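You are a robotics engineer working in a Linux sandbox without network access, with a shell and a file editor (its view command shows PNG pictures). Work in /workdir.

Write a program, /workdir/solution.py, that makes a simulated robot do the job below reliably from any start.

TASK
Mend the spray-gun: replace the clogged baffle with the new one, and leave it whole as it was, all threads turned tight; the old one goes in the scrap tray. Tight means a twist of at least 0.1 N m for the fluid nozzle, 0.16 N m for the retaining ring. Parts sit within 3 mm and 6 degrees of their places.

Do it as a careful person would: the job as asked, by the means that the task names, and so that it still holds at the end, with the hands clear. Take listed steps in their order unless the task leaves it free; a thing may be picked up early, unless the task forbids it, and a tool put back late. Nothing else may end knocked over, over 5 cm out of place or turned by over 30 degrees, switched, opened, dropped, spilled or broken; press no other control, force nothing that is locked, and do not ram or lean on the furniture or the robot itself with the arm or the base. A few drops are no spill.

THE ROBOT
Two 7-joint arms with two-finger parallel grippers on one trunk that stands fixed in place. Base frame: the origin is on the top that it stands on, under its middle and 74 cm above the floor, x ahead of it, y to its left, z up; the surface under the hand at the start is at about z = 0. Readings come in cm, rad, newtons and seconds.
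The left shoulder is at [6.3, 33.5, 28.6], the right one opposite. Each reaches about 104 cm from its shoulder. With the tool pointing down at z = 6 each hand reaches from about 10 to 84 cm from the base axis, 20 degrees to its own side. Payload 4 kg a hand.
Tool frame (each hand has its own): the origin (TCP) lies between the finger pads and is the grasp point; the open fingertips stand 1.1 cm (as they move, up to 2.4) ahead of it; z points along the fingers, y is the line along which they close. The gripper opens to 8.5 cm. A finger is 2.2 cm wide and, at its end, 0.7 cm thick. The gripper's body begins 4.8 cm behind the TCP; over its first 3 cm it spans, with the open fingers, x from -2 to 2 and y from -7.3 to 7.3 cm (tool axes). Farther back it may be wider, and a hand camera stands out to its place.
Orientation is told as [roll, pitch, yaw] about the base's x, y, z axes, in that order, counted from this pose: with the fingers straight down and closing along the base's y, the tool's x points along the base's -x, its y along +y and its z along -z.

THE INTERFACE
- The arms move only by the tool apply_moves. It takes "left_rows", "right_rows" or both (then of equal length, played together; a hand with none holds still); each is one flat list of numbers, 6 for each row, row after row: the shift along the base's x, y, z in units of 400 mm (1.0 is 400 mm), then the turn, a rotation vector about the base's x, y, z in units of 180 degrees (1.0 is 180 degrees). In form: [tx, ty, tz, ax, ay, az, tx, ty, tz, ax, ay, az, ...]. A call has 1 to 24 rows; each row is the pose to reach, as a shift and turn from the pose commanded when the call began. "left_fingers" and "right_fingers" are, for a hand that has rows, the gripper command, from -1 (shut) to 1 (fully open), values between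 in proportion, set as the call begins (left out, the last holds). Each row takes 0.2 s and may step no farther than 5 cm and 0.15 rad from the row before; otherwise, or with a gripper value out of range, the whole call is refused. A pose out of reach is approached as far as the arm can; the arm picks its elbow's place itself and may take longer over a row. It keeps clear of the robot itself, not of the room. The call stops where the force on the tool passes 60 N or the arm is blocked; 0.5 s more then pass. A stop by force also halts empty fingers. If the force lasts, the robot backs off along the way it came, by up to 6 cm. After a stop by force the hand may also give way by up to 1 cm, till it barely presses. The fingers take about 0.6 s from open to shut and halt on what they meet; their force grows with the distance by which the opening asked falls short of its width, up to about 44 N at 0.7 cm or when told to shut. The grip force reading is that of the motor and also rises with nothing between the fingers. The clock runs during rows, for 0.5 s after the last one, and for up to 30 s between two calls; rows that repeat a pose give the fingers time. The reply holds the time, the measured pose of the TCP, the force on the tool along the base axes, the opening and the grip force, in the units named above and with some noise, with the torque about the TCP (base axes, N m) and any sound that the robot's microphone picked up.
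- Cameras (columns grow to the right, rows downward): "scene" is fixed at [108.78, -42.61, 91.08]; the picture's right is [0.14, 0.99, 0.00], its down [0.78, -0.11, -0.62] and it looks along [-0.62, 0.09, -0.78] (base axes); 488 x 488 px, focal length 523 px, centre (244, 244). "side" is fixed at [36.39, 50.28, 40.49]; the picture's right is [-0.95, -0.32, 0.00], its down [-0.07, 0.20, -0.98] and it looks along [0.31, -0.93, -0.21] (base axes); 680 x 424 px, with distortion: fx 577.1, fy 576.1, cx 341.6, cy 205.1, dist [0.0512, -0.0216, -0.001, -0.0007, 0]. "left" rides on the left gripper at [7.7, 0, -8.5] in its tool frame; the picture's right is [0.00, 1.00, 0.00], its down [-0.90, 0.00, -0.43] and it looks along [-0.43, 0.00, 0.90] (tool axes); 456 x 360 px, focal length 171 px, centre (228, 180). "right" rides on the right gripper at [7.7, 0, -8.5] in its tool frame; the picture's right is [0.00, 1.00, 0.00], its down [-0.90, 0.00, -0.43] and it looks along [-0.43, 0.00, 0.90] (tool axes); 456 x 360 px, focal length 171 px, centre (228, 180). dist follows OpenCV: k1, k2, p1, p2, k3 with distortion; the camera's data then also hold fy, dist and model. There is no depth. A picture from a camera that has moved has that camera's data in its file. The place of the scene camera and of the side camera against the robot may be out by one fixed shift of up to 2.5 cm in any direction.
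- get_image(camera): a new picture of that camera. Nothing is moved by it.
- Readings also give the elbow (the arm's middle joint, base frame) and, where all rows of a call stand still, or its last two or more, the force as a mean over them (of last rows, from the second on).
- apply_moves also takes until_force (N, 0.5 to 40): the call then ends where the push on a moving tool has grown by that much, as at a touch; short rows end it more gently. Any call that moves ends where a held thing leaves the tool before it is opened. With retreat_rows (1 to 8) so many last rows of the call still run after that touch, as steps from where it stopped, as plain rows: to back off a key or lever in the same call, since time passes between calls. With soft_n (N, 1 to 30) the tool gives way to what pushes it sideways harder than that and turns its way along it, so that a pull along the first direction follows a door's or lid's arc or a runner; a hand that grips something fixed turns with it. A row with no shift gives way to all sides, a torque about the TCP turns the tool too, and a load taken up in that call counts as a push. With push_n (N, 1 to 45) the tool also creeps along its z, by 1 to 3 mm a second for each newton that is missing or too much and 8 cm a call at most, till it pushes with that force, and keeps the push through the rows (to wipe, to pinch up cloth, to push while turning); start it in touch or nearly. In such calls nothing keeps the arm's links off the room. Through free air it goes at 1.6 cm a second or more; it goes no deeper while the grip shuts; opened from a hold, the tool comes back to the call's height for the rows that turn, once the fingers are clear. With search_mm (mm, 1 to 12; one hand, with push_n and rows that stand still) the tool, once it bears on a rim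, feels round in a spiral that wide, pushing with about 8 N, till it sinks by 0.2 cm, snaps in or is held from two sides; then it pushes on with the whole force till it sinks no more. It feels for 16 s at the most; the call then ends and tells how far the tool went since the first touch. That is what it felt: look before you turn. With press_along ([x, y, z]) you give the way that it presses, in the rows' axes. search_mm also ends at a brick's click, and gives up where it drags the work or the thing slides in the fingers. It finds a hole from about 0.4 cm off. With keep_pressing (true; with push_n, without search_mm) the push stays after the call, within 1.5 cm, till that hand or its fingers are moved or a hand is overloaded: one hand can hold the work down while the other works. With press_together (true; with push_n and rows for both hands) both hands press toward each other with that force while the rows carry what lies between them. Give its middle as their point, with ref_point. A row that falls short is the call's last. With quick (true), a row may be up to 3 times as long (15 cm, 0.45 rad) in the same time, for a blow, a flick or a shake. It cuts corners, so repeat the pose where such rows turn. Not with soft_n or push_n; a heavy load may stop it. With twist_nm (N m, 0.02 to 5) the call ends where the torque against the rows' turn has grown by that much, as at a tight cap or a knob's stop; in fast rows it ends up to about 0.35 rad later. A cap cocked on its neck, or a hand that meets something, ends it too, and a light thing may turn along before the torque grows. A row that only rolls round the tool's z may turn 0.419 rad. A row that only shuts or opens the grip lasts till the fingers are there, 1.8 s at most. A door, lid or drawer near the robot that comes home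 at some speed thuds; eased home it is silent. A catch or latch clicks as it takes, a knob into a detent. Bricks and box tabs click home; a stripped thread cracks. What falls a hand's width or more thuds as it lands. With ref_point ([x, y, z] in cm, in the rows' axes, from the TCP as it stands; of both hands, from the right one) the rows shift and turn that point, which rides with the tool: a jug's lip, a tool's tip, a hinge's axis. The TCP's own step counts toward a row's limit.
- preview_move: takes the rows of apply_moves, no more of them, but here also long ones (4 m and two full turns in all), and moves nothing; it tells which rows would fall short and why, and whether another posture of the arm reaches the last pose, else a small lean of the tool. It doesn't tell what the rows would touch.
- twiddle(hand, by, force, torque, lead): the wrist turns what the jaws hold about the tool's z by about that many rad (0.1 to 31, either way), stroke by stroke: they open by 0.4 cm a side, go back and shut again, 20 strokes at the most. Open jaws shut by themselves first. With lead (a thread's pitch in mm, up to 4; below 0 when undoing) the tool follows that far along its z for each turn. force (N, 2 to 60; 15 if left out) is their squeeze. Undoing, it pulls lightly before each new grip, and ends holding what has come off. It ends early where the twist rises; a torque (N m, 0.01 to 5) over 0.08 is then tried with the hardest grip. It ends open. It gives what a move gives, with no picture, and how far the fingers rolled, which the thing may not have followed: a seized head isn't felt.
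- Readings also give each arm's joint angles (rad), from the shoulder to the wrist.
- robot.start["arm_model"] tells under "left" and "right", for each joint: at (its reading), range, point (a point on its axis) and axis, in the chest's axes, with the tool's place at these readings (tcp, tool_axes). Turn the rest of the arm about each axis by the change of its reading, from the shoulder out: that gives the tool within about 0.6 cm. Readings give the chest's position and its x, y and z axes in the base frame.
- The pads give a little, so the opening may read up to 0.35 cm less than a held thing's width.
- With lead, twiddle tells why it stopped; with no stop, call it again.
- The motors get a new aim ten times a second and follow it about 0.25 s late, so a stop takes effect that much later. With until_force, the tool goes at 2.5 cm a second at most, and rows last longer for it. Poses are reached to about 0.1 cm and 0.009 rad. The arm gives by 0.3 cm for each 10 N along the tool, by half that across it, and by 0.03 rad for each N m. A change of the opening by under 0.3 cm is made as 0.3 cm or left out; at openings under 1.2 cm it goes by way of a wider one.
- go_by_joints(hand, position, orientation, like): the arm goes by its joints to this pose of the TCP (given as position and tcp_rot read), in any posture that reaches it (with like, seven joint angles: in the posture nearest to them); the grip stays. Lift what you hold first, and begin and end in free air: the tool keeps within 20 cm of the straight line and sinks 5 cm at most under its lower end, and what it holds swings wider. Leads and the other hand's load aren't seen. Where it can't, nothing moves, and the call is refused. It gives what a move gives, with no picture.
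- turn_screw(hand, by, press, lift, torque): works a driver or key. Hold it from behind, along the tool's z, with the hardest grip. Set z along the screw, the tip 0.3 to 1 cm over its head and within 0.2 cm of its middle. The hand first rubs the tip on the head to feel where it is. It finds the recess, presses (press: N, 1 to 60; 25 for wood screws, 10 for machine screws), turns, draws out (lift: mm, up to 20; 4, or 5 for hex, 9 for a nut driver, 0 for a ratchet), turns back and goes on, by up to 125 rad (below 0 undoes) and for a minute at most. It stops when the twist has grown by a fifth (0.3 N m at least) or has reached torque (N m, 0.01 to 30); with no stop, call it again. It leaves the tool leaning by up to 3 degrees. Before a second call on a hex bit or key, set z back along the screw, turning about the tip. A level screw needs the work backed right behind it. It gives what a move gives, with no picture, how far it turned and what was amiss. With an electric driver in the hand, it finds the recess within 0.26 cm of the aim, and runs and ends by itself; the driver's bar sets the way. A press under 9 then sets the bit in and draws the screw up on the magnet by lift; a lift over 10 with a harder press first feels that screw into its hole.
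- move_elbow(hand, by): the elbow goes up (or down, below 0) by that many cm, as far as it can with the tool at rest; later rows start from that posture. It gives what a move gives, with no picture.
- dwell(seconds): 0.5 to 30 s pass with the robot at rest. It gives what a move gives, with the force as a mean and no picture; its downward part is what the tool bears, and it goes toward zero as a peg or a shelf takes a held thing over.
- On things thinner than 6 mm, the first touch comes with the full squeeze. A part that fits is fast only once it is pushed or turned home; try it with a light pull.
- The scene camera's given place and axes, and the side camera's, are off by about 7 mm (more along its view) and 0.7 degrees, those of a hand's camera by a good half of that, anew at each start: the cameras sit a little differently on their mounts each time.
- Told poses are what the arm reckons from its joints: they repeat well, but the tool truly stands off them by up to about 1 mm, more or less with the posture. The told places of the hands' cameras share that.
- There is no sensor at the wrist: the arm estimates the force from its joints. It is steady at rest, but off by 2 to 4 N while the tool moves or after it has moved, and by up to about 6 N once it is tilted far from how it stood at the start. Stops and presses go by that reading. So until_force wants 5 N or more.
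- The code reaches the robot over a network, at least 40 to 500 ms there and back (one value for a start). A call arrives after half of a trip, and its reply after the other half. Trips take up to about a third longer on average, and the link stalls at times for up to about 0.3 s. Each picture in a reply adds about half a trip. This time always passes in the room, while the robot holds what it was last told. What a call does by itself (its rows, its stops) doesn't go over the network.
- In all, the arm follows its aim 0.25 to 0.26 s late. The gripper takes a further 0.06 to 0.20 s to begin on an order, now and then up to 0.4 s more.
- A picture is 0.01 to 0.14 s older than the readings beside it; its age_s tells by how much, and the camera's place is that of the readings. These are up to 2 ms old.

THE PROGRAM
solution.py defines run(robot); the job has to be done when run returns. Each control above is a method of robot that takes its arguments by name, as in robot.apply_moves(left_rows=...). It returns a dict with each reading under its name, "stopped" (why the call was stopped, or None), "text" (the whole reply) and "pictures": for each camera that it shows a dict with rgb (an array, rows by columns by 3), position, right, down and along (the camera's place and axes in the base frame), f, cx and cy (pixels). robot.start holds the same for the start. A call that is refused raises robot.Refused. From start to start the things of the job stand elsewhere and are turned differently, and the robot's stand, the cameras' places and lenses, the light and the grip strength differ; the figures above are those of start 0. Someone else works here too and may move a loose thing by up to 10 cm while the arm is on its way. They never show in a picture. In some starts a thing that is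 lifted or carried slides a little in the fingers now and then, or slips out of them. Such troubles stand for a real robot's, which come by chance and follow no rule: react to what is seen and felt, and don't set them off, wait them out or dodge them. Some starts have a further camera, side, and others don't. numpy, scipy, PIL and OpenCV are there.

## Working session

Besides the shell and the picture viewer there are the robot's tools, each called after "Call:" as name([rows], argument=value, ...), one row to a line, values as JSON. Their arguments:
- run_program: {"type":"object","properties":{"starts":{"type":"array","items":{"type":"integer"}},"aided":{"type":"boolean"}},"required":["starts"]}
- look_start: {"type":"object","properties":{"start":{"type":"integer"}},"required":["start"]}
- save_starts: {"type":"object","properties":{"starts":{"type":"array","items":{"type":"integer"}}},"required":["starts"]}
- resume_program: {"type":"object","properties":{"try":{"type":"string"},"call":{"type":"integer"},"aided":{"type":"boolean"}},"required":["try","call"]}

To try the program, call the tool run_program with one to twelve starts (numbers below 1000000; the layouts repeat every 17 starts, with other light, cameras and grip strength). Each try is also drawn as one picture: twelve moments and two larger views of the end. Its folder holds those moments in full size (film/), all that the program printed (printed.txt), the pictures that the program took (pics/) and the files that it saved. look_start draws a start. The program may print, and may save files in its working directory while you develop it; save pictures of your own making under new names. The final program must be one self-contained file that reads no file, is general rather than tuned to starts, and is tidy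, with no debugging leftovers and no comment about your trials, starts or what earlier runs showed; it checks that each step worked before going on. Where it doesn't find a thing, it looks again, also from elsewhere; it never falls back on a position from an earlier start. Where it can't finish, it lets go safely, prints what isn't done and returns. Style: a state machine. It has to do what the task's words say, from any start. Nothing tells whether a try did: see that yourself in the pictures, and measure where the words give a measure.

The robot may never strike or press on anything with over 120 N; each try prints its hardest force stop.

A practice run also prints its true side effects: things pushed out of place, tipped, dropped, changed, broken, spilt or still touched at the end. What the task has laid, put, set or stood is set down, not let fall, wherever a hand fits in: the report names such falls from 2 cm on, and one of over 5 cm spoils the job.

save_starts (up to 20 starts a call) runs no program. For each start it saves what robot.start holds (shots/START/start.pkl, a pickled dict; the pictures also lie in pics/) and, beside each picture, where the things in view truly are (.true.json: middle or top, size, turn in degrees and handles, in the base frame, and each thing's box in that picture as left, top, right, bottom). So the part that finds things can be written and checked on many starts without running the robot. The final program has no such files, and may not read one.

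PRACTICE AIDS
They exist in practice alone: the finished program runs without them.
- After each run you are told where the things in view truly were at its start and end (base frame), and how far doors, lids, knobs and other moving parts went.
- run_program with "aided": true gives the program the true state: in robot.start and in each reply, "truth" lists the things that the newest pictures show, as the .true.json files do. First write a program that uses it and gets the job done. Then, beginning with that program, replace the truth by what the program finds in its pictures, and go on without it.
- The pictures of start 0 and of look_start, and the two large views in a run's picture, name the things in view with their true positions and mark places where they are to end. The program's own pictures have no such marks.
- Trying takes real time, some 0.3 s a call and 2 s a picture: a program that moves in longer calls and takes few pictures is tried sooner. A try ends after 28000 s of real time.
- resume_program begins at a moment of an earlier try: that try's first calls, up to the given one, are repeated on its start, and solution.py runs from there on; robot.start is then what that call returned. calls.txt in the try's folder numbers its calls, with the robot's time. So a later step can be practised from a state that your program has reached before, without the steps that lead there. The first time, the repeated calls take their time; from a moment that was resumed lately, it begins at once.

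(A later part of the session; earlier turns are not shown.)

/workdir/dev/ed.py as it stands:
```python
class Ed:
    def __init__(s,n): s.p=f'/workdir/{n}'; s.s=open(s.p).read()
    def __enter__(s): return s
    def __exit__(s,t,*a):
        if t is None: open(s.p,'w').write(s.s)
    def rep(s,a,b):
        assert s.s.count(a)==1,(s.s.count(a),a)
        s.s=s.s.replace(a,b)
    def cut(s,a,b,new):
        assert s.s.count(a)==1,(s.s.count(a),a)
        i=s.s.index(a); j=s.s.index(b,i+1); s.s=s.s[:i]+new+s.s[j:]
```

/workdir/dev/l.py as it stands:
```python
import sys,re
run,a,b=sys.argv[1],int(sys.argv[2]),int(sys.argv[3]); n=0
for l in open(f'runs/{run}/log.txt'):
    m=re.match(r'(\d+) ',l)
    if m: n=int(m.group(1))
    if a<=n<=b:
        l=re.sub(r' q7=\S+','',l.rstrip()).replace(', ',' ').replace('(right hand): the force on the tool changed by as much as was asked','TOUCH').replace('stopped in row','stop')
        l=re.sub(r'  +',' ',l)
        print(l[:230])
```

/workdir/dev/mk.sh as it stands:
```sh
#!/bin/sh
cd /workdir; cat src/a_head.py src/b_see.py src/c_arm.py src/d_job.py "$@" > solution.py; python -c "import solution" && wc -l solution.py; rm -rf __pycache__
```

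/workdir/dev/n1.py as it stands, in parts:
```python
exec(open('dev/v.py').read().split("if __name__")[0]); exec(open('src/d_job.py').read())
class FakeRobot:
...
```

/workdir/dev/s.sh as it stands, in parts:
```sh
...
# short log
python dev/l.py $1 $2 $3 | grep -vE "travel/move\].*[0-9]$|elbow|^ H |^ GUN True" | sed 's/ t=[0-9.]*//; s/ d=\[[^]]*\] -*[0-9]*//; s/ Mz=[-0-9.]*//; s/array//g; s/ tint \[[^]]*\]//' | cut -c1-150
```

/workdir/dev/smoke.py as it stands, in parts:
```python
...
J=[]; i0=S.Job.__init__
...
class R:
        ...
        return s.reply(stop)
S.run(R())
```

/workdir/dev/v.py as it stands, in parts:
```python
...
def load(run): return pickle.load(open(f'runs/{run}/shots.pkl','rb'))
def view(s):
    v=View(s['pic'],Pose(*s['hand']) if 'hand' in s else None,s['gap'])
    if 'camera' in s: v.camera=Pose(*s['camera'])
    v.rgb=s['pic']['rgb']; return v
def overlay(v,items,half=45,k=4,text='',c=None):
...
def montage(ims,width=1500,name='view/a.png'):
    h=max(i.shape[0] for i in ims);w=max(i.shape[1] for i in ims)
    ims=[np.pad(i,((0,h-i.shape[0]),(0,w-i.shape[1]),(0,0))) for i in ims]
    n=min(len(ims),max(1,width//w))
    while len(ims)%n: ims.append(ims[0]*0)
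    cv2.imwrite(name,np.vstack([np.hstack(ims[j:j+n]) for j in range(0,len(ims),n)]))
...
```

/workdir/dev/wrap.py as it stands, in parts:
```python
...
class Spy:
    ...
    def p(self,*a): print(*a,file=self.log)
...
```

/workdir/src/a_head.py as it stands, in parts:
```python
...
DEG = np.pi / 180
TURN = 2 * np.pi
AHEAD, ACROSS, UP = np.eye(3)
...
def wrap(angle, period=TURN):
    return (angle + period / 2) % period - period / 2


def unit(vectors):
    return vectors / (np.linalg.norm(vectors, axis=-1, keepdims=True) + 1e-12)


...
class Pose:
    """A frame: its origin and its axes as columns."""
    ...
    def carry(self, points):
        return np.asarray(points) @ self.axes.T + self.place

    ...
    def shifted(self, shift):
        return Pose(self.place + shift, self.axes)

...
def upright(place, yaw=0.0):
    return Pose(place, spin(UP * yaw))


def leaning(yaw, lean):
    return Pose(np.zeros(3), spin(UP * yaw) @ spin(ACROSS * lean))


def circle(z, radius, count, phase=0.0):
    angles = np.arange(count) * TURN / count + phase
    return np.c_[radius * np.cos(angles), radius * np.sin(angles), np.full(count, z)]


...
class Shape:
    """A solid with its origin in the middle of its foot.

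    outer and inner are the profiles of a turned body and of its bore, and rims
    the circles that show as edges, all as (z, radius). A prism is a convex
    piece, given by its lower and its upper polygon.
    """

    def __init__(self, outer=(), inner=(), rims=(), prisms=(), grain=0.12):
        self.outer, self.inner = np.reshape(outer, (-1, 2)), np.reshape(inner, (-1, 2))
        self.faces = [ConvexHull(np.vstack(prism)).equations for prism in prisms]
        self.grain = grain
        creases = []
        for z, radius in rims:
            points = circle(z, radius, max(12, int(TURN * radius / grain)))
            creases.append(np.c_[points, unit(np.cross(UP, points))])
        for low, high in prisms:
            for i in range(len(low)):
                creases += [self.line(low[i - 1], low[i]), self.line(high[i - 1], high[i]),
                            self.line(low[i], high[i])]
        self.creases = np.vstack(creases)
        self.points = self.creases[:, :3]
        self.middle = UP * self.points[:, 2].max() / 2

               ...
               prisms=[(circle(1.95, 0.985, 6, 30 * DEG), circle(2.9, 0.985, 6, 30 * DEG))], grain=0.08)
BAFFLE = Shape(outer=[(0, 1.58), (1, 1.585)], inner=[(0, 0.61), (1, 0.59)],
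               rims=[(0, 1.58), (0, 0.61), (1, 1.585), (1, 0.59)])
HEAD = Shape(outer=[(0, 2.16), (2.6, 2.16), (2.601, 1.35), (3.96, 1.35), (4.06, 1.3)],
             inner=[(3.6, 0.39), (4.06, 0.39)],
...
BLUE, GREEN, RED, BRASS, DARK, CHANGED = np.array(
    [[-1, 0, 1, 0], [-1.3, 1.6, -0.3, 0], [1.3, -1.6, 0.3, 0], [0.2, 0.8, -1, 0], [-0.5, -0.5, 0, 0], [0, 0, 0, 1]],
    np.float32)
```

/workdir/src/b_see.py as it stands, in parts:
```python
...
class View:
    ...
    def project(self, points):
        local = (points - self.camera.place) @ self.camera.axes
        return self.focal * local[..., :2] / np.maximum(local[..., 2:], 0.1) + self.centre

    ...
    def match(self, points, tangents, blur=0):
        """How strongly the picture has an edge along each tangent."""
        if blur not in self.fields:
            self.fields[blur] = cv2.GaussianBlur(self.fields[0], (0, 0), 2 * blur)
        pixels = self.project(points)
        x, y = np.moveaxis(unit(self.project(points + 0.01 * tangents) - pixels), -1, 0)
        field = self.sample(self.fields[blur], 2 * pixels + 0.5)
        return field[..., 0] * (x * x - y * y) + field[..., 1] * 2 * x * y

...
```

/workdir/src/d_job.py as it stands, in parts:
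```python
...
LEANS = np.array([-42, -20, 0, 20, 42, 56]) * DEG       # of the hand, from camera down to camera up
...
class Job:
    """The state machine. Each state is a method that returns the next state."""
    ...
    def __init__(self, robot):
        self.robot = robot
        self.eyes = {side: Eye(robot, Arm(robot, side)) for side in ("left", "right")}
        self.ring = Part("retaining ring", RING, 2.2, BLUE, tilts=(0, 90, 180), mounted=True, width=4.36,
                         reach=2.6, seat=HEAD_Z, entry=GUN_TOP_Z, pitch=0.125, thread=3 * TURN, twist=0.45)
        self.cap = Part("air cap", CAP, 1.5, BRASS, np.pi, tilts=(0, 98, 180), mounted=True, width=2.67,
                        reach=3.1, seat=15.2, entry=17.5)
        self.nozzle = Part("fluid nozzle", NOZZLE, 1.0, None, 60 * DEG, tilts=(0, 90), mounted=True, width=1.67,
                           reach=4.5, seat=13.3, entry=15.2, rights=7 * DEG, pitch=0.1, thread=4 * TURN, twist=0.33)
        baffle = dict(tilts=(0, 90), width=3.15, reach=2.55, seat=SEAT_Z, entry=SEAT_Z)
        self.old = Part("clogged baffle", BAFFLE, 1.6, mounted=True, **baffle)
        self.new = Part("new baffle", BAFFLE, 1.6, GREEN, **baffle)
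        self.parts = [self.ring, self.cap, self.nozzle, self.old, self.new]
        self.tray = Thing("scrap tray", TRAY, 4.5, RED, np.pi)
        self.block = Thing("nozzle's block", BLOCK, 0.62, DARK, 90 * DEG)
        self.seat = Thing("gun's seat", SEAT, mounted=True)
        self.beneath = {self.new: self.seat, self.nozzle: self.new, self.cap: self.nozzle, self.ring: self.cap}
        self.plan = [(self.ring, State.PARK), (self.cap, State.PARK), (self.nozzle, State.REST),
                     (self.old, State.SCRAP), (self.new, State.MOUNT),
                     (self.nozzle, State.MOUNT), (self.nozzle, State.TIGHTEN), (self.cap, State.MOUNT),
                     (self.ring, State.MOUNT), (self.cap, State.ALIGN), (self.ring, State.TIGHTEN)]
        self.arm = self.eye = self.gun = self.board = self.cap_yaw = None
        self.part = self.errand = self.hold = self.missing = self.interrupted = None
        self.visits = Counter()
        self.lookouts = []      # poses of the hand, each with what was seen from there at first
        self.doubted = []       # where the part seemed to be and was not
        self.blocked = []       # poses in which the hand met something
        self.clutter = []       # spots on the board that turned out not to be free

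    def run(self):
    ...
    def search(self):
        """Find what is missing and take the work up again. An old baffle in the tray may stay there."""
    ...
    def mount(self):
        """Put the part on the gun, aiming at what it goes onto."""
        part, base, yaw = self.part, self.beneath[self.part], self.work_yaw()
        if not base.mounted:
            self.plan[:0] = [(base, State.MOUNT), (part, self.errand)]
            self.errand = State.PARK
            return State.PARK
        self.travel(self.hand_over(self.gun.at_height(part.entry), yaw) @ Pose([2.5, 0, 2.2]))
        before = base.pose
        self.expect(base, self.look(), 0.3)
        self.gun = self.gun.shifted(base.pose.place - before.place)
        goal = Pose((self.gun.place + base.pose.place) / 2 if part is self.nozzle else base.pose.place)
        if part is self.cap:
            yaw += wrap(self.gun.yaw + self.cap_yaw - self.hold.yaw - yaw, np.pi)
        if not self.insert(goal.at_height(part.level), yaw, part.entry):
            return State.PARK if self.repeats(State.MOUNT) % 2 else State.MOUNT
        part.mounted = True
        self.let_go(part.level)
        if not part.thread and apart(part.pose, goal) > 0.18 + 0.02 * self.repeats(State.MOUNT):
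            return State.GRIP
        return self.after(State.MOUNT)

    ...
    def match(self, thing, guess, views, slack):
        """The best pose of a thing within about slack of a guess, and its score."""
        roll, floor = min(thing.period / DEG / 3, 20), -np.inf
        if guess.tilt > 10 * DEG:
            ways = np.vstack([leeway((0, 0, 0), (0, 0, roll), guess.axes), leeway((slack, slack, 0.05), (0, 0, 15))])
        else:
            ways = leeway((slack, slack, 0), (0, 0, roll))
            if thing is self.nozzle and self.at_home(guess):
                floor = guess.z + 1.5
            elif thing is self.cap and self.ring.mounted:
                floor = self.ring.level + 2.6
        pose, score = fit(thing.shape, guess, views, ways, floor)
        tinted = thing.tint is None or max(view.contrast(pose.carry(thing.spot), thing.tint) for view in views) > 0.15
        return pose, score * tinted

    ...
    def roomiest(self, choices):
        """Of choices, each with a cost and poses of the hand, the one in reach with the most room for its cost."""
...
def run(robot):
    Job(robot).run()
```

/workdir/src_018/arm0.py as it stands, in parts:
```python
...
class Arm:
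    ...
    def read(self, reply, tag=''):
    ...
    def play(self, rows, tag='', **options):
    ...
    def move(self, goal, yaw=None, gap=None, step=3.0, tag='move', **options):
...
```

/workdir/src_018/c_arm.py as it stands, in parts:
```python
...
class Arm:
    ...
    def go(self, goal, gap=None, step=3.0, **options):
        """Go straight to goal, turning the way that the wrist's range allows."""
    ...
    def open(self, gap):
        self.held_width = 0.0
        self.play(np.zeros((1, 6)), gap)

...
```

```bash
cd /workdir && cat > /tmp/e4.py <<'EOF'
exec(open('/workdir/dev/ed.py').read())
with Ed('src/b_see.py') as e:
    e.rep('''            self.fields[blur] = cv2.GaussianBlur(self.fields[0], (0, 0), 2 * blur)
''','''            self.fields[blur] = cv2.resize(cv2.GaussianBlur(self.fields[0], (0, 0), 2 * blur), None, fx=0.5, fy=0.5)
''')
    e.rep("self.fields[blur], 2 * pixels + 0.5)","self.fields[blur], pixels if blur else 2 * pixels + 0.5)")
EOF
python /tmp/e4.py; dev/mk.sh; cat > /tmp/mem.py <<'EOF'
import resource,sys
exec(open('/workdir/dev/smoke.py').read().replace("S.run(R())",""))
print('before',resource.getrusage(resource.RUSAGE_SELF).ru_maxrss//1024)
S.run(R())
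print('peak',resource.getrusage(resource.RUSAGE_SELF).ru_maxrss//1024)
v=J[0].lookouts[0][1]; print({k:(a.dtype,a.nbytes//1000) for k,a in {**vars(v),**v.fields}.items() if isinstance(a,np.ndarray)})
EOF
time python /tmp/mem.py
```

```text
1318 solution.py
before 119
Done: the new baffle is in, both threads are tight and the old baffle is in the tray.
peak 318
{'centre': (dtype('float64'), 0), 'colour': (dtype('float32'), 2626), 'open': (dtype('uint8'), 164), 'vivid': (dtype('float32'), 1969), 0: (dtype('float32'), 5253), 2: (dtype('float32'), 1313), 1: (dtype('float32'), 1313), 0.5: (dtype('float32'), 1313)}
real	0m43.110s
user	0m43.101s
sys	0m0.376s
```

```bash
cd /workdir && python - <<'EOF'
exec(open('dev/v.py').read().split("if __name__")[0])
S=load('019_start28')
print([(i,s['tag'][:14]) for i,s in enumerate(S) if 'baffle' in s['tag']])
ims=[]
for i,s in enumerate(S):
    if 'baffle' in s['tag'] and any(f[0]=='BAFFLE' for f in s['fits']):
        f=[f for f in s['fits'] if f[0]=='BAFFLE'][-1]; v=view(s)
        ims.append(overlay(v,[],36,4,f"{i} {s['tag']}",c=v.project(f[1]+0.5*UP)))
montage(ims[:10])
EOF
```

```text
[(24, 'GRIP clogged b'), (25, 'GRIP clogged b'), (26, 'SCRAP clogged '), (27, 'SCRAP clogged '), (28, 'SCRAP clogged '), (29, 'GRIP new baffl'), (30, 'GRIP new baffl'), (31, 'MOUNT new baff'), (32, 'MOUNT new baff')]
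```

View /workdir/view/a.png

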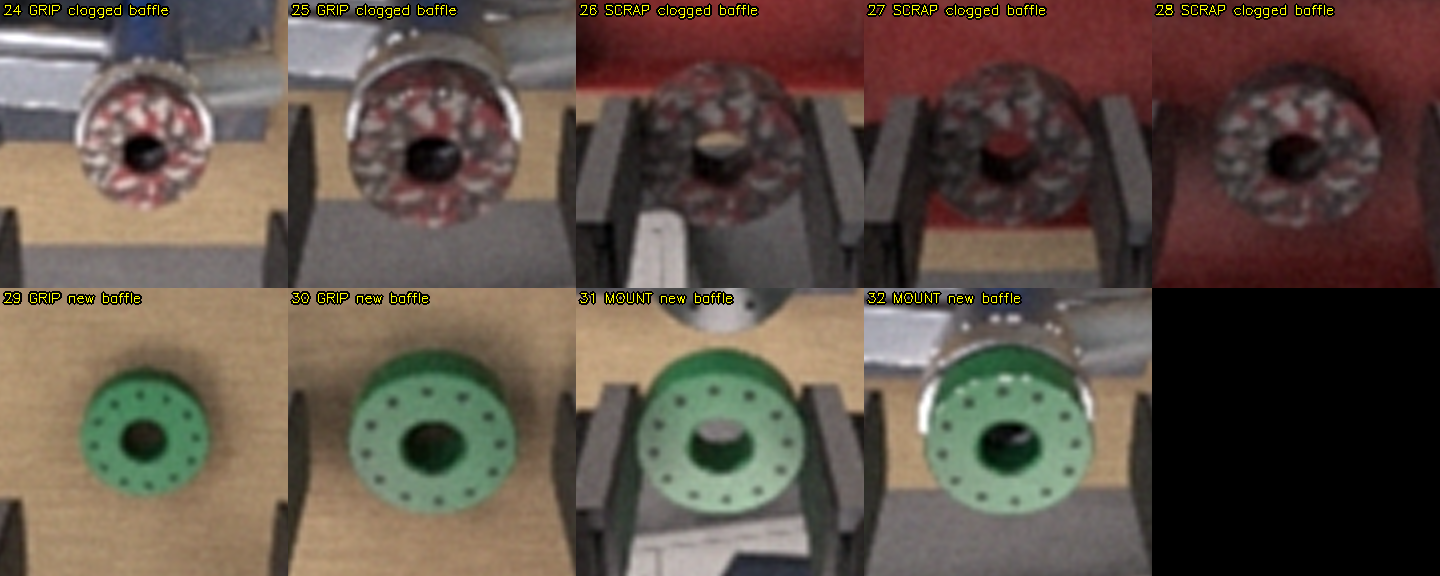

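View /workdir/runs/019_start28/film.png

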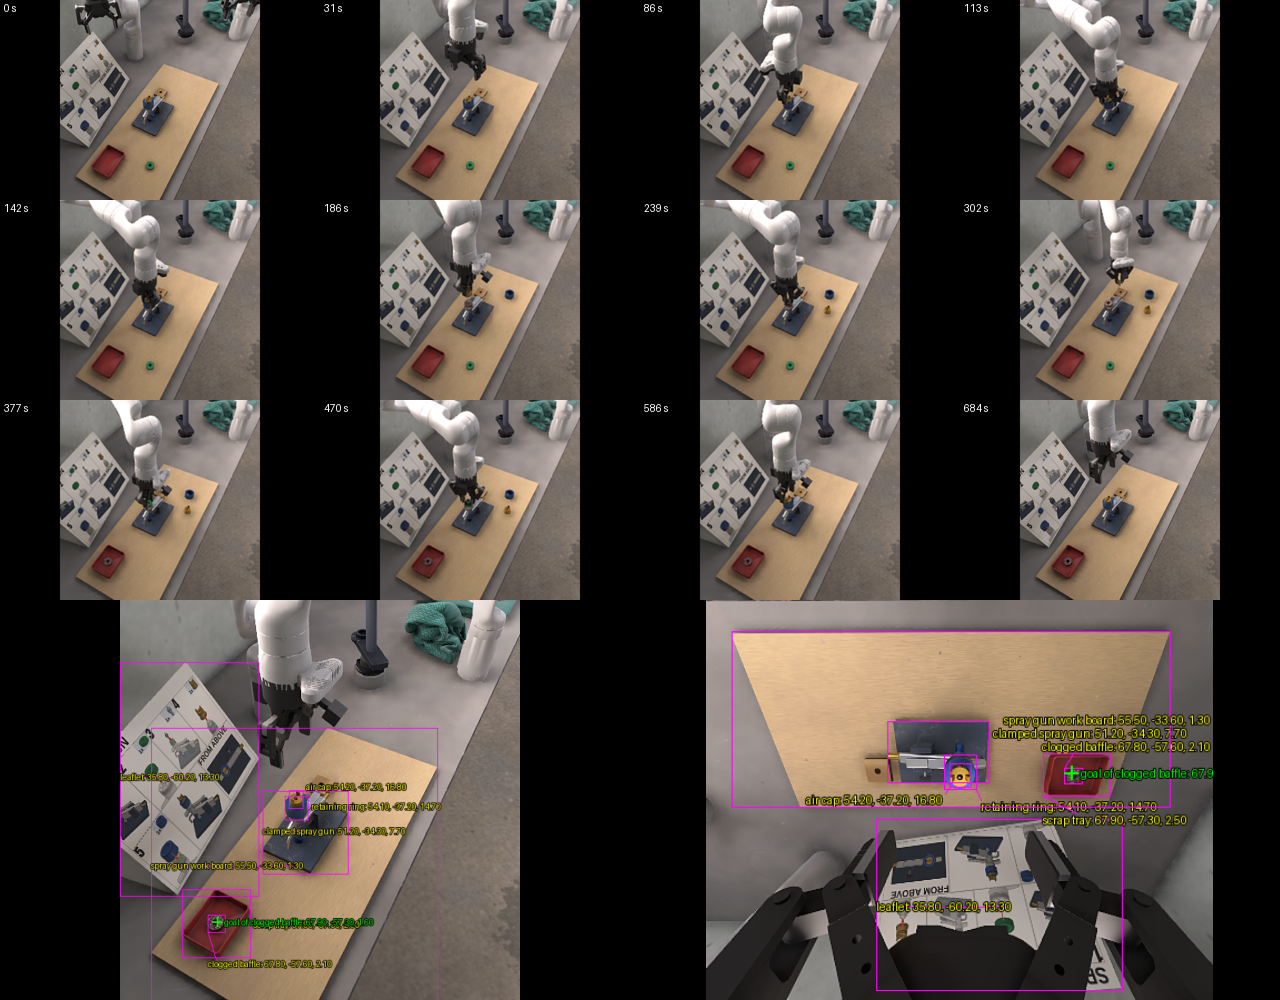

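```bash
cd /workdir && python - <<'EOF'
exec(open('dev/v.py').read().split("if __name__")[0])
ims=[]
for run in ('019_start28','019_start30','019_start33','019_start35'):
    S=load(run)
    for i,s in enumerate(S):
        if s['tag'].startswith('MOUNT new'):
            v=view(s)
            for name,z in (('SEAT',0),('BAFFLE',1)):
                F=[f for f in s['fits'] if f[0]==name]
                if not F or (name=='BAFFLE' and s['gap']<4): continue
                x,y=np.meshgrid(np.linspace(-2,2,300),np.linspace(2,-2,300))
                g=upright(F[-1][1],135*DEG).carry(np.dstack([x,y,x*0+z]))
                im=cv2.remap(v.rgb[:,:,::-1].copy(),v.project(g).astype(np.float32),None,cv2.INTER_CUBIC)
                cv2.putText(im,f"{name} {s['truth']['new baffle']['yaw']}",(3,14),0,.45,(0,255,255),1); ims.append(im)
    print(run,[s['truth']['new baffle']['yaw'] for s in S[30:]][::3])
montage(ims,1200)
EOF
```

```text
019_start28 [-40.0, -40.0, -39.0, -44.0, -44.0, -44.0, -44.0, -44.0, -44.0]
019_start30 [-136.0, -46.0, -45.0, -30.0, -30.0, -30.0, -30.0, -30.0, -30.0]
019_start33 [64.0, 64.0, 64.0, 64.0, 64.0, 64.0, 64.0, 64.0, 64.0]
019_start35 [161.0, 161.0, 166.0, 165.0, 165.0, 165.0, 165.0, 165.0, 165.0]
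```

View /workdir/view/a.png

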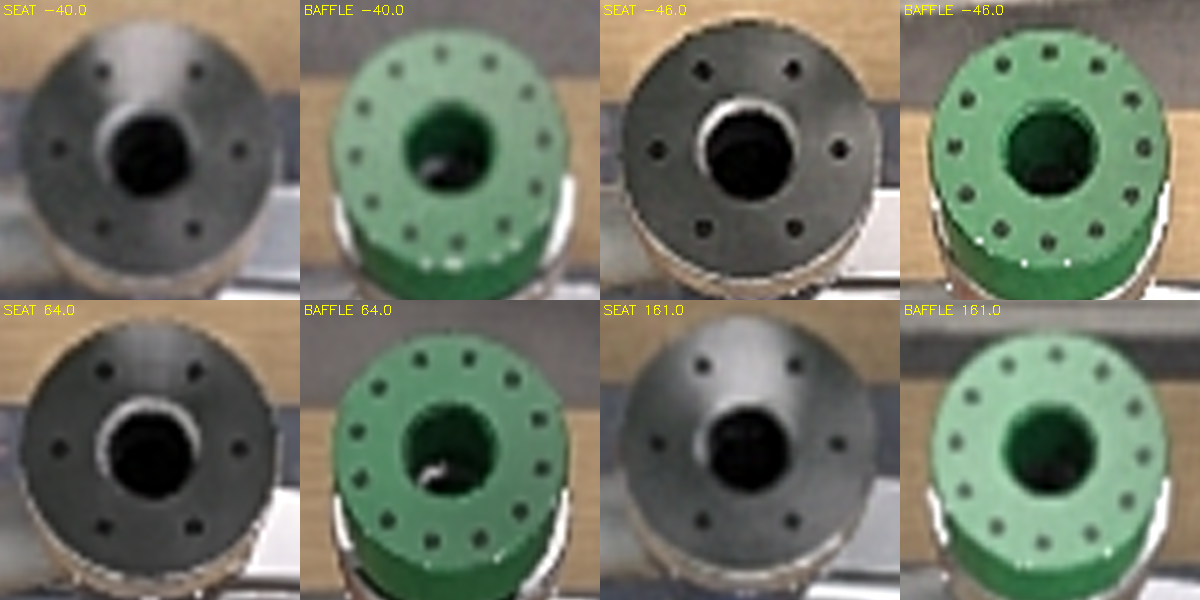

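```bash
cd /workdir && python - <<'EOF'
import glob,re
for f in sorted(glob.glob('runs/01[6-9]_start*/log.txt')):
    out=[];prev='';st=''
    for l in open(f):
        if l.startswith('=='): st=l[3:].strip()
        m=re.match(r'(\d+) (\S+)',l)
        if m: prev=m.group(1)+m.group(2)
        m=re.search(r'MOVED new baffle \[.*14\.\d\] (\S+) -> \[.*\] (\S+)',l)
        if m: out.append(f"{st[:11]} {prev} {float(m.group(2))-float(m.group(1)):.0f}")
    print(f[5:-8],out)
EOF
python dev/l.py 019_start30 150 212 | cut -c1-170 | sed 's/ t=[0-9.]*//' | grep -v "wind/open\|wind/close" | head -50
```

```text
016_start0 []
016_start1 ['TIGHTEN flu 184[tighten/wind/roll] 2']
016_start10 []
016_start11 ['TIGHTEN flu 193[tighten/wind/roll] -17', 'TIGHTEN flu 195[tighten/wind/roll] 2']
016_start12 ['MOUNT fluid 162[mount/insert/touch] 0', 'MOUNT fluid 163[mount/let_go/open] 1']
016_start2 []
016_start3 ['TIGHTEN flu 184[tighten/wind/roll] 8']
016_start4 []
016_start5 []
016_start6 ['TIGHTEN flu 322[tighten/wind/roll] 11']
016_start7 ['MOUNT fluid 153[mount/insert/move] 0', 'TIGHTEN flu 188[tighten/wind/roll] 3']
016_start8 []
017_start13 []
017_start14 []
017_start15 []
017_start16 []
017_start17 []
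017_start18 []
017_start19 []
017_start20 []
017_start21 []
017_start22 []
017_start23 []
017_start27 []
018_start13 ['MOUNT fluid 180[mount/insert/touch] 0', 'TIGHTEN flu 212[tighten/wind/roll] -9']
018_start14 []
018_start15 []
018_start16 []
018_start17 []
018_start18 []
018_start19 ['TIGHTEN flu 257[tighten/wind/roll] -4', 'TIGHTEN flu 261[tighten/wind/roll] -25', 'TIGHTEN flu 263[tighten/wind/roll] 8', 'TIGHTEN flu 267[tighten/wind/roll] -3', 'TIGHTEN flu 268[tighten/wind/roll] -3', 'TIGHTEN flu 270[tighten/wind/roll] -3', 'TIGHTEN flu 271[tighten/wind/roll] -3', 'TIGHTEN flu 272[tighten/wind/roll] -3', 'TIGHTEN flu 273[tighten/wind/roll] -2']
018_start20 []
018_start21 ['TIGHTEN flu 312[tighten/wind/roll] 4']
018_start23 []
019_start28 ['TIGHTEN flu 184[tighten/wind/roll] -4']
019_start29 []
019_start30 ['MOUNT fluid 153[mount/let_go/open] 1', 'TIGHTEN flu 182[tighten/wind/roll] 6', 'TIGHTEN flu 186[tighten/wind/roll] 9']
019_start31 []
019_start32 []
019_start33 []
019_start34 []
019_start35 ['MOUNT fluid 155[mount/let_go/open] 5']
019_start36 ['MOUNT fluid 155[mount/let_go/open] -1', 'TIGHTEN flu 185[tighten/wind/roll] -2']
019_start37 ['TIGHTEN flu 187[tighten/wind/roll] -12']
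019_start38 []
019_start39 []
150 pic 35 right
 HOLD mid [ 0.04 0.01 -2.44] lean 0 yaw 88.3 score 1.98
 SIGHT new baffle True score 2.45 [ 54.24 -37.03 14.7 ] yaw 90.5 tilt 0 tint [ 0.32 1.1 -0.92 0.27 0.43] true [54.3 -37.0 14.7] yaw -46.0 tilt 0
151 [mount/insert/move] d=[ 1.85 1.87 -1.57] 0 p=[54.22 -36.99 20.28] e=[ 0. -0.1 -134.7] F=[1.6 -0.8 2.6] Mz=0.25 gap=1.63
 H fluid nozzle [-0.12 -0.01 -2.38] tilt 0 yaw -90 135.0 at [54.3 -36.9] [15.8 20.0]
152 [mount/insert/touch] d=[-0.01 -0.01 -2.79] 0 p=[54.15 -37.12 18.51] e=[ 0. -0.1 -134.7] F=[1.2 -0.7 3.2] Mz=0.27 gap=1.63 stop 10 TOUCH; the
 H fluid nozzle [-0.12 -0.05 -2.41] tilt 0 yaw -90 135.0 at [54.2 -37.0] [14.0 18.2]
153 [mount/let_go/open] d=[0. 0. 0.] 0 p=[54.17 -37.02 18.5] e=[ 0. -0.1 -134.7] F=[1.0 -0.1 2.4] Mz=0.24 gap=3.23
 MOVED new baffle [54.2 -37.0 14.7] -46.0 -> [54.1 -37.2 14.7] -45.0 tilt 0
 MOVED fluid nozzle [54.2 -37.0 16.1] 135.0 -> [54.1 -37.1 15.8] 138.0 tilt 0
154 pic 36 right
 SIGHT fluid nozzle True score 2.00 [ 54.09 -37.22 15.79] yaw -41.4 tilt 0 tint [ 0.1 -0.06 0.19 0.06 0.19] true [54.1 -37.1 15.8] yaw 138.0 tilt 0
== NEXT_STEP fluid nozzle
== GRIP fluid nozzle
155 [grip/travel/move] d=[-0.06 -0.1 4.19] 3 p=[54.16 -37.14 22.79] e=[ 0.2 0.1 -131.4] F=[0.6 1.6 2.6] Mz=-0.03 gap=3.23
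156 pic 37 right
 SIGHT fluid nozzle True score 1.76 [ 54.1 -37.16 15.79] yaw -41.5 tilt 0 tint [ 0.14 0.23 0.07 -0.12 0.35] true [54.1 -37.1 15.8] yaw 138.0 tilt 0
157 [grip/descend] d=[-0.02 0.03 -4.53] -0 p=[54.11 -37.1 18.19] e=[ 0.1 0. -131.4] F=[1.5 0.4 3.8] Mz=0.3 gap=3.23
158 pic 38 right
 SIGHT fluid nozzle True score 1.92 [ 54.05 -37.23 15.79] yaw -42.5 tilt 0 tint [ 0.08 -0.1 0.24 0.08 0.14] true [54.1 -37.1 15.8] yaw 138.0 tilt 0
159 [grip] d=[-0.04 -0.08 0. ] -1 p=[54.11 -37.18 18.18] e=[ 0.1 0. -132.4] F=[1.6 -0.1 3.4] Mz=0.31 gap=3.23
160 [grip/close] d=[0. 0. 0.] 0 p=[54.11 -37.17 18.18] e=[ 0.1 0. -132.4] F=[1.3 0.0 3.8] Mz=0.27 gap=1.63
== TIGHTEN fluid nozzle
161 [tighten/touch] d=[ 0. 0. -0.2] -0 p=[54.1 -37.17 18.18] e=[ 0.2 0. -132.4] F=[0.3 -0.1 7.3] Mz=0.28 gap=1.63
 H fluid nozzle [-0.05 -0.05 -2.38] tilt 0 yaw -90 138.0 at [54.1 -37.1] [13.7 17.9]
162 [tighten/wind/roll] d=[ 0. 0. -0.06] -202 p=[54.2 -37.16 18.22] e=[-0.3 -0.3 25.5] F=[2.3 -1.2 8.5] Mz=0.14 gap=1.63
 H fluid nozzle [-0.08 0.11 -2.52] tilt 0 yaw -90 -65.0 at [54.1 -37.1] [13.6 17.8]
164 [tighten/wind/roll] d=[0. 0. 0.] 180 p=[54.11 -37.28 17.96] e=[ 0. 0.1 -154.7] F=[1.4 0.7 2.1] Mz=0.16 gap=3.23
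166 [tighten/wind/roll] d=[ 0. 0. -0.04] -158 p=[54.17 -37.15 18.01] e=[-0.5 -0.4 47.4] F=[2.6 -0.9 6.5] Mz=0.2 gap=1.63
 H fluid nozzle [-0.03 0.1 -2.31] tilt 0 yaw 91 138.0 at [54.1 -37.1] [13.6 17.8]
167 [tighten/comes_off] d=[0. 0. 1.06] -0 p=[54.17 -37.15 18.01] e=[-0.4 -0.3 47.6] F=[3.1 0.2 5.0] Mz=0.19 gap=1.66 stop 7 TOUCH; the
 H fluid nozzle [-0.02 0.1 -2.31] tilt 0 yaw 90 138.0 at [54.1 -37.1] [13.6 17.8]
168 [tighten/comes_off] d=[-0.09 -0.05 0. ] -0 p=[54.19 -37.15 18.01] e=[ 0. 0. 47.7] F=[7.9 1.2 4.8] Mz=0.16 gap=1.66
 H fluid nozzle [-0.02 0.1 -2.31] tilt 0 yaw 90 138.0 at [54.1 -37.1] [13.6 17.8]
170 [tighten/wind/roll] d=[0. 0. 0.] 240 p=[53.98 -37.23 18.01] e=[ 0.3 0.3 -72.4] F=[1.6 1.2 3.0] Mz=0.21 gap=3.23
172 [tighten/wind/roll] d=[ 0. 0. -0.07] -262 p=[54.19 -37.17 18.12] e=[ 0. -0.5 25.2] F=[7.7 1.9 4.4] Mz=0.16 gap=1.66
 H fluid nozzle [-0.07 0.1 -2.52] tilt 0 yaw -150 -125.0 at [54.1 -37.1] [13.5 17.7]
174 [tighten/wind/roll] d=[0. 0. 0.] 300 p=[54.01 -37.28 17.95] e=[ 0.4 0.3 -34.6] F=[1.4 -1.1 1.5] Mz=0.24 gap=3.23
176 [tighten/wind/roll] d=[ 0. 0. -0.08] -300 p=[54.14 -37.18 18.0] e=[ 0.1 -0.2 25.4] F=[2.4 0.6 4.3] Mz=0.2 gap=1.63
 H fluid nozzle [-0.01 0.08 -2.5 ] tilt 0 yaw -90 -65.0 at [54.1 -37.1] [13.4 17.6]
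178 [tighten/wind/roll] d=[0. 0. 0.] 300 p=[54.06 -37.26 17.88] e=[ 0.6 0.2 -34.6] F=[2.6 0.1 2.5] Mz=0.08 gap=3.23
180 [tighten/wind/roll] d=[ 0. 0. -0.08] -300 p=[54.11 -37.21 17.95] e=[ 0. -0.1 24.8] F=[4.3 0.0 6.3] Mz=0.12 gap=1.63
 H fluid nozzle [ 0.03 0.1 -2.45] tilt 0 yaw -30 -5.0 at [54.1 -37.1] [13.4 17.6]
182 [tighten/wind/roll] d=[0. 0. 0.] 240 p=[54.01 -37.19 17.78] e=[ 0.4 0.5 -94.5] F=[1.4 2.5 3.3] Mz=0.23 gap=3.23
 MOVED new baffle [54.1 -37.2 14.7] -44.0 -> [54.1 -37.1 14.7] -38.0 tilt 0
184 [tighten/wind/roll] d=[ 0. 0. -0.05] -188 p=[54.17 -37.06 17.93] e=[-0.1 -0.1 77.4] F=[-0.3 1.9 2.2] Mz=0.2 gap=1.63
 H fluid nozzle [-0.06 0.06 -2.53] tilt 0 yaw 90 167.0 at [54.1 -37.1] [13.3 17.5]
186 [tighten/wind/roll] d=[0. 0. 0.] 60 p=[54.02 -37.23 17.76] e=[ 0.1 0.4 137.8] F=[1.9 1.7 2.1] Mz=0.01 gap=3.23
 MOVED new baffle [54.1 -37.1 14.7] -38.0 -> [54.1 -37.1 14.7] -29.0 tilt 0
188 [tighten/wind/roll] d=[ 0. 0. -0.] -4 p=[54.07 -37.15 17.75] e=[ 0.1 0.4 134.2] F=[4.8 1.7 2.2] Mz=0.16 gap=1.63
```

```bash
cd /workdir && cat > /tmp/e5.py <<'EOF'
exec(open('/workdir/dev/ed.py').read())
with Ed('src/a_head.py') as e:
    e.rep('''    the circles that show as edges, all as (z, radius). A prism is a convex
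    piece, given by its lower and its upper polygon.
''','''    the circles that show as edges, all as (z, radius). A prism is a convex
    piece, given by its lower and its upper polygon; holes are (place, radius).
''')
    e.rep("rims=(), prisms=(), grain=0.12):","rims=(), prisms=(), holes=(), grain=0.12):")
    e.rep('''        for z, radius in rims:
            points = circle(z, radius, max(12, int(TURN * radius / grain)))
            creases.append(np.c_[points, unit(np.cross(UP, points))])
''','''        for place, radius in [(z * UP, radius) for z, radius in rims] + list(holes):
            points = circle(0, radius, int(TURN * radius / grain))
            creases.append(np.c_[place + points, unit(np.cross(UP, points))])
''')
    e.rep('''BAFFLE = Shape(outer=[(0, 1.58), (1, 1.585)], inner=[(0, 0.61), (1, 0.59)],
               rims=[(0, 1.58), (0, 0.61), (1, 1.585), (1, 0.59)])
''','''DISC = dict(outer=[(0, 1.58), (1, 1.585)], inner=[(0, 0.61), (1, 0.59)],
            rims=[(0, 1.58), (0, 0.61), (1, 1.585), (1, 0.59)])
OLD_BAFFLE = Shape(**DISC)
NEW_BAFFLE = Shape(**DISC, holes=[(place, 0.12) for place in circle(1, 1.27, 12)])
''')
with Ed('src/d_job.py') as e:
    e.rep('"clogged baffle", BAFFLE,','"clogged baffle", OLD_BAFFLE,')
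    e.rep('"new baffle", BAFFLE, 1.6, GREEN,','"new baffle", NEW_BAFFLE, 1.6, GREEN, 30 * DEG,')
EOF
python /tmp/e5.py; cat > dev/b1.py <<'EOF'
exec(open('dev/n1.py').read().split("if __name__=='__main__':\n    S=load('016")[0])
import os
for f in sorted(glob.glob('runs/01[679]_start*/shots.pkl')):
    S=load(f.split('/')[1]); j=Job(FakeRobot); out=[]; pose=None
    for s in S:
        F=[q for q in s['fits'] if q[0]=='BAFFLE']
        if s['tag'].startswith('GRIP new') and F and F[-1][3]>0.6:
            if pose is None: pose=upright(F[-1][1]+[.2,.1,0],s['truth']['new baffle']['yaw']*DEG+15*DEG)
            pose,sc=j.match(j.new,pose,[view(s)],0.5 if not out else 0.25)
            out.append(f"{wrap(pose.yaw/DEG-s['truth']['new baffle']['yaw'],30):.0f}deg d{np.linalg.norm(pose.place-F[-1][1]):.2f} {sc:.2f}/{F[-1][3]:.2f}")
    if out: print(f[5:-10],*out[:2])
EOF
python dev/b1.py
```

```text
016_start1 0deg d0.02 2.09/1.62 0deg d0.05 1.84/1.36
016_start11 0deg d0.03 1.97/1.53 0deg d0.02 1.95/1.51
016_start12 -15deg d0.01 1.66/1.44 15deg d0.01 1.41/1.25
016_start3 -0deg d0.04 2.08/1.65 -1deg d0.06 1.80/1.39
016_start4 0deg d0.02 2.06/1.63 0deg d0.02 1.96/1.57
016_start5 -1deg d0.02 2.13/1.61 -1deg d0.04 1.86/1.29
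016_start6 15deg d0.01 1.76/1.69 0deg d0.02 1.92/1.48
016_start7 -0deg d0.02 1.93/1.51 -0deg d0.03 1.83/1.44
016_start8 -1deg d0.03 2.18/1.66 -1deg d0.04 1.95/1.43
017_start13 -15deg d0.02 1.67/1.55 14deg d0.03 1.35/1.25
017_start16 0deg d0.03 2.20/1.74 0deg d0.02 2.10/1.66
017_start23 0deg d0.02 1.95/1.60 -1deg d5.91 0.00/1.49
017_start27 -0deg d0.02 1.99/1.69 0deg d0.01 1.81/1.50
019_start28 14deg d0.00 1.63/2.20 -0deg d0.02 1.83/1.99
019_start30 0deg d0.02 2.28/2.42 0deg d0.04 1.99/2.06
019_start33 -0deg d0.01 2.21/2.42 0deg d0.03 2.06/2.15
019_start35 -0deg d0.01 2.07/2.32 0deg d0.01 2.07/2.16
019_start36 -0deg d0.02 2.06/2.32 -0deg d0.04 1.87/1.97
019_start37 -0deg d0.01 2.26/2.40 -0deg d0.02 2.13/2.18
```

```bash
cd /workdir && python - <<'EOF'
exec(open('/workdir/dev/ed.py').read())
with Ed('src/d_job.py') as e:
    e.rep("roll, floor = min(thing.period / DEG / 3, 20), -np.inf","roll, floor = 20 if thing.period else 0, -np.inf")
    e.rep('''        """Put the part on the gun, aiming at what it goes onto."""
''','''        """Put the part on the gun, aiming at what it goes onto.

        The baffle is gripped in line with its air holes, which brings them over those of the seat.
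        """
''')
EOF
python dev/b1.py | awk '{printf "%s %s | ", $2, $5}'; dev/mk.sh;  (timeout 550 python dev/smoke.py > /tmp/a.txt 2>&1 & timeout 550 python dev/smoke.py drop > /tmp/b.txt 2>&1; wait); tail -n 5 /tmp/a.txt /tmp/b.txt; cat dev/drop.py | head -3
```

```text
0deg 0deg | 0deg 0deg | -0deg -0deg | -0deg -1deg | 0deg 0deg | -1deg -1deg | 0deg 0deg | -1deg -0deg | -1deg -1deg | -0deg 0deg | 0deg 0deg | 0deg -1deg | -0deg 0deg | -0deg -0deg | 0deg 0deg | -0deg -0deg | -0deg 0deg | -0deg -0deg | -0deg -0deg | 1323 solution.py
==> /tmp/a.txt <==
Done: the new baffle is in, both threads are tight and the old baffle is in the tray.

==> /tmp/b.txt <==
Done: the new baffle is in, both threads are tight and the old baffle is in the tray.


# ---- development only: lets parts fall so that the recovery can be practised
```

```bash
cd /workdir && grep -h -B0 -iE "slip|left the|leaves|no longer" runs/0*/log.txt | wc -l; grep -iE "slip|left the|leaves|no longer" runs/0*/log.txt | sed 's/ e=\[[^]]*\]//; s/ F=\[[^]]*\]//; s/Mz=[^ ]* //; s/q7=[^ ]* //; s/runs.//; s/.log.txt//' | cut -c1-170 | head -30; grep -h -B3 "^== SEARCH" runs/01[0-6]*/log.txt | grep -E "^[0-9]+ \[" | grep -v "grip/travel" | sed 's/ e=\[[^]]*\]//; s/ F=\[[^]]*\]//; s/Mz=[^ ]* //; s/q7=[^ ]* //' | cut -c1-200 | head -20
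```

```text
15
008_start7:175 [fingers 0] t=284.4 p=[54.13, -37.05, 20.25] yaw=344.9 gap=0.0 gf=31.1 stopped in row 1 (right hand): the held thing left the tool; the commanded pose is n
010_start14:55 [lift] t=134.9 d=[0.  0.  2.8] 0 p=[57.58, -40.71, 21.16] gap=0.0 stopped in row 8 (right hand): the held thing left the tool; the commanded pose is now th
010_start6:222 [mount/travel/move] t=403.8 d=[ 0.    0.   17.19] 0 p=[68.88, -34.21, 19.96] gap=0.0 stopped in row 5 (right hand): the held thing left the tool; the comma
010_start7:208 [mount/travel/move] t=436.6 d=[ 0.    0.   17.18] -0 p=[33.6, -19.84, 19.18] gap=0.0 stopped in row 5 (right hand): the held thing left the tool; the comma
010_start9:249 [lift] t=455.1 d=[0.   0.   2.82] -0 p=[54.12, -37.09, 21.1] gap=0.0 stopped in row 8 (right hand): the held thing left the tool; the commanded pose is now
016_start1:241 [mount/travel/move] t=497.3 d=[ 0.    0.   17.67] 0 p=[51.94, -17.46, 16.94] gap=0.67 stopped in row 4 (right hand): the held thing left the tool; the comm
016_start7:216 [mount/travel/move] t=463.5 d=[ 0.   0.  17.2] -0 p=[59.64, -25.24, 22.04] gap=0.0 heard: thud stopped in row 6 (right hand): the held thing left the tool;
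017_start17:61 [park/set_down/move] t=151.7 d=[ -0.04  -0.03 -10.78] -0 p=[73.03, -39.94, 6.8] gap=0.0 stopped in row 4 (right hand): the held thing left the tool; the co
55 [lift] t=134.9 d=[0.  0.  2.8] 0 p=[57.58, -40.71, 21.16] gap=0.0 stopped in row 8 (right hand): the held thing left the tool; the commanded pose is now the
222 [mount/travel/move] t=403.8 d=[ 0.    0.   17.19] 0 p=[68.88, -34.21, 19.96] gap=0.0 stopped in row 5 (right hand): the held thing left the tool; the commanded pose is now the
208 [mount/travel/move] t=436.6 d=[ 0.    0.   17.18] -0 p=[33.6, -19.84, 19.18] gap=0.0 stopped in row 5 (right hand): the held thing left the tool; the commanded pose is now the
249 [lift] t=455.1 d=[0.   0.   2.82] -0 p=[54.12, -37.09, 21.1] gap=0.0 stopped in row 8 (right hand): the held thing left the tool; the commanded pose is now the
241 [mount/travel/move] t=497.3 d=[ 0.    0.   17.67] 0 p=[51.94, -17.46, 16.94] gap=0.67 stopped in row 4 (right hand): the held thing left the tool; the commanded pose is now the
216 [mount/travel/move] t=463.5 d=[ 0.   0.  17.2] -0 p=[59.64, -25.24, 22.04] gap=0.0 heard: thud stopped in row 6 (right hand): the held thing left the tool; the commanded pose is now the
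```

```bash
cd /workdir && cat > dev/drop.py <<'EOF'


# ---- development only: lets parts fall so that the recovery can be practised
def prepare(job,spy):
    rng=np.random.default_rng(int(np.asarray(spy.start['pictures']['scene']['rgb'],np.int64).sum()))
    todo=[(getattr(job,k),ph) for k,ph in (CASES[i] for i in rng.choice(len(CASES),COUNT,replace=False))]
    lift=job.lift; cg=job.choose_grip
    def choose(part):
        global LEANS
        if (part,'side') in todo and not part.mounted:
            L=LEANS; LEANS=L[:1]
            try: return cg(part)
            except Stuck: pass
            finally: LEANS=L
        return cg(part)
    job.choose_grip=choose
    def w():
        part,arm=job.part,job.arm
        phase=next((ph for p,ph in todo if p is part and (ph in('gun','home'))==part.mounted),None)
        if not phase: return lift()
        todo.remove((part,phase)); spy.p('   DROP',part.name,phase); print('DROP',part.name[:9],phase,spy.n,end='; ')
        if phase=='home':
            arm.go(arm.aim.shifted(rng.uniform(1.5,3)*UP),step=0.4,until_force=12)
        elif phase=='gun':
            lift(); a=rng.uniform(0,TURN); arm.move(arm.aim.shifted([1.7*np.cos(a),1.7*np.sin(a),0.5]))
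        else:
            lift(); arm.move(arm.aim.shifted(1.5*UP)@Pose([0.8*(part is job.nozzle),0,0]))
            yaw=arm.aim.yaw; at=(arm.aim@job.hold).carry(part.shape.middle)
            H={l:leaning(yaw,l*DEG).shifted(at)@Pose(1.8*UP) for l in (55,40,20,0)}
            arm.move(H[job.roomiest({l:(-abs(l)/15,h) for l,h in H.items()})])
        arm.play(np.zeros((2,6)),8.0); arm.move(arm.aim.shifted(5*UP)); arm.play(np.zeros((1,6)),0.0)
    job.lift=w
EOF
cat > dev/c1.py <<'EOF'
CASES=[(k,'side') for k in('ring','cap','new')]+[('nozzle','board')]+[(k,'home') for k in('cap','nozzle','old','ring')]; COUNT=3
EOF
dev/mk.sh dev/wrap.py dev/drop.py dev/c1.py
```

```text
1460 solution.py
```

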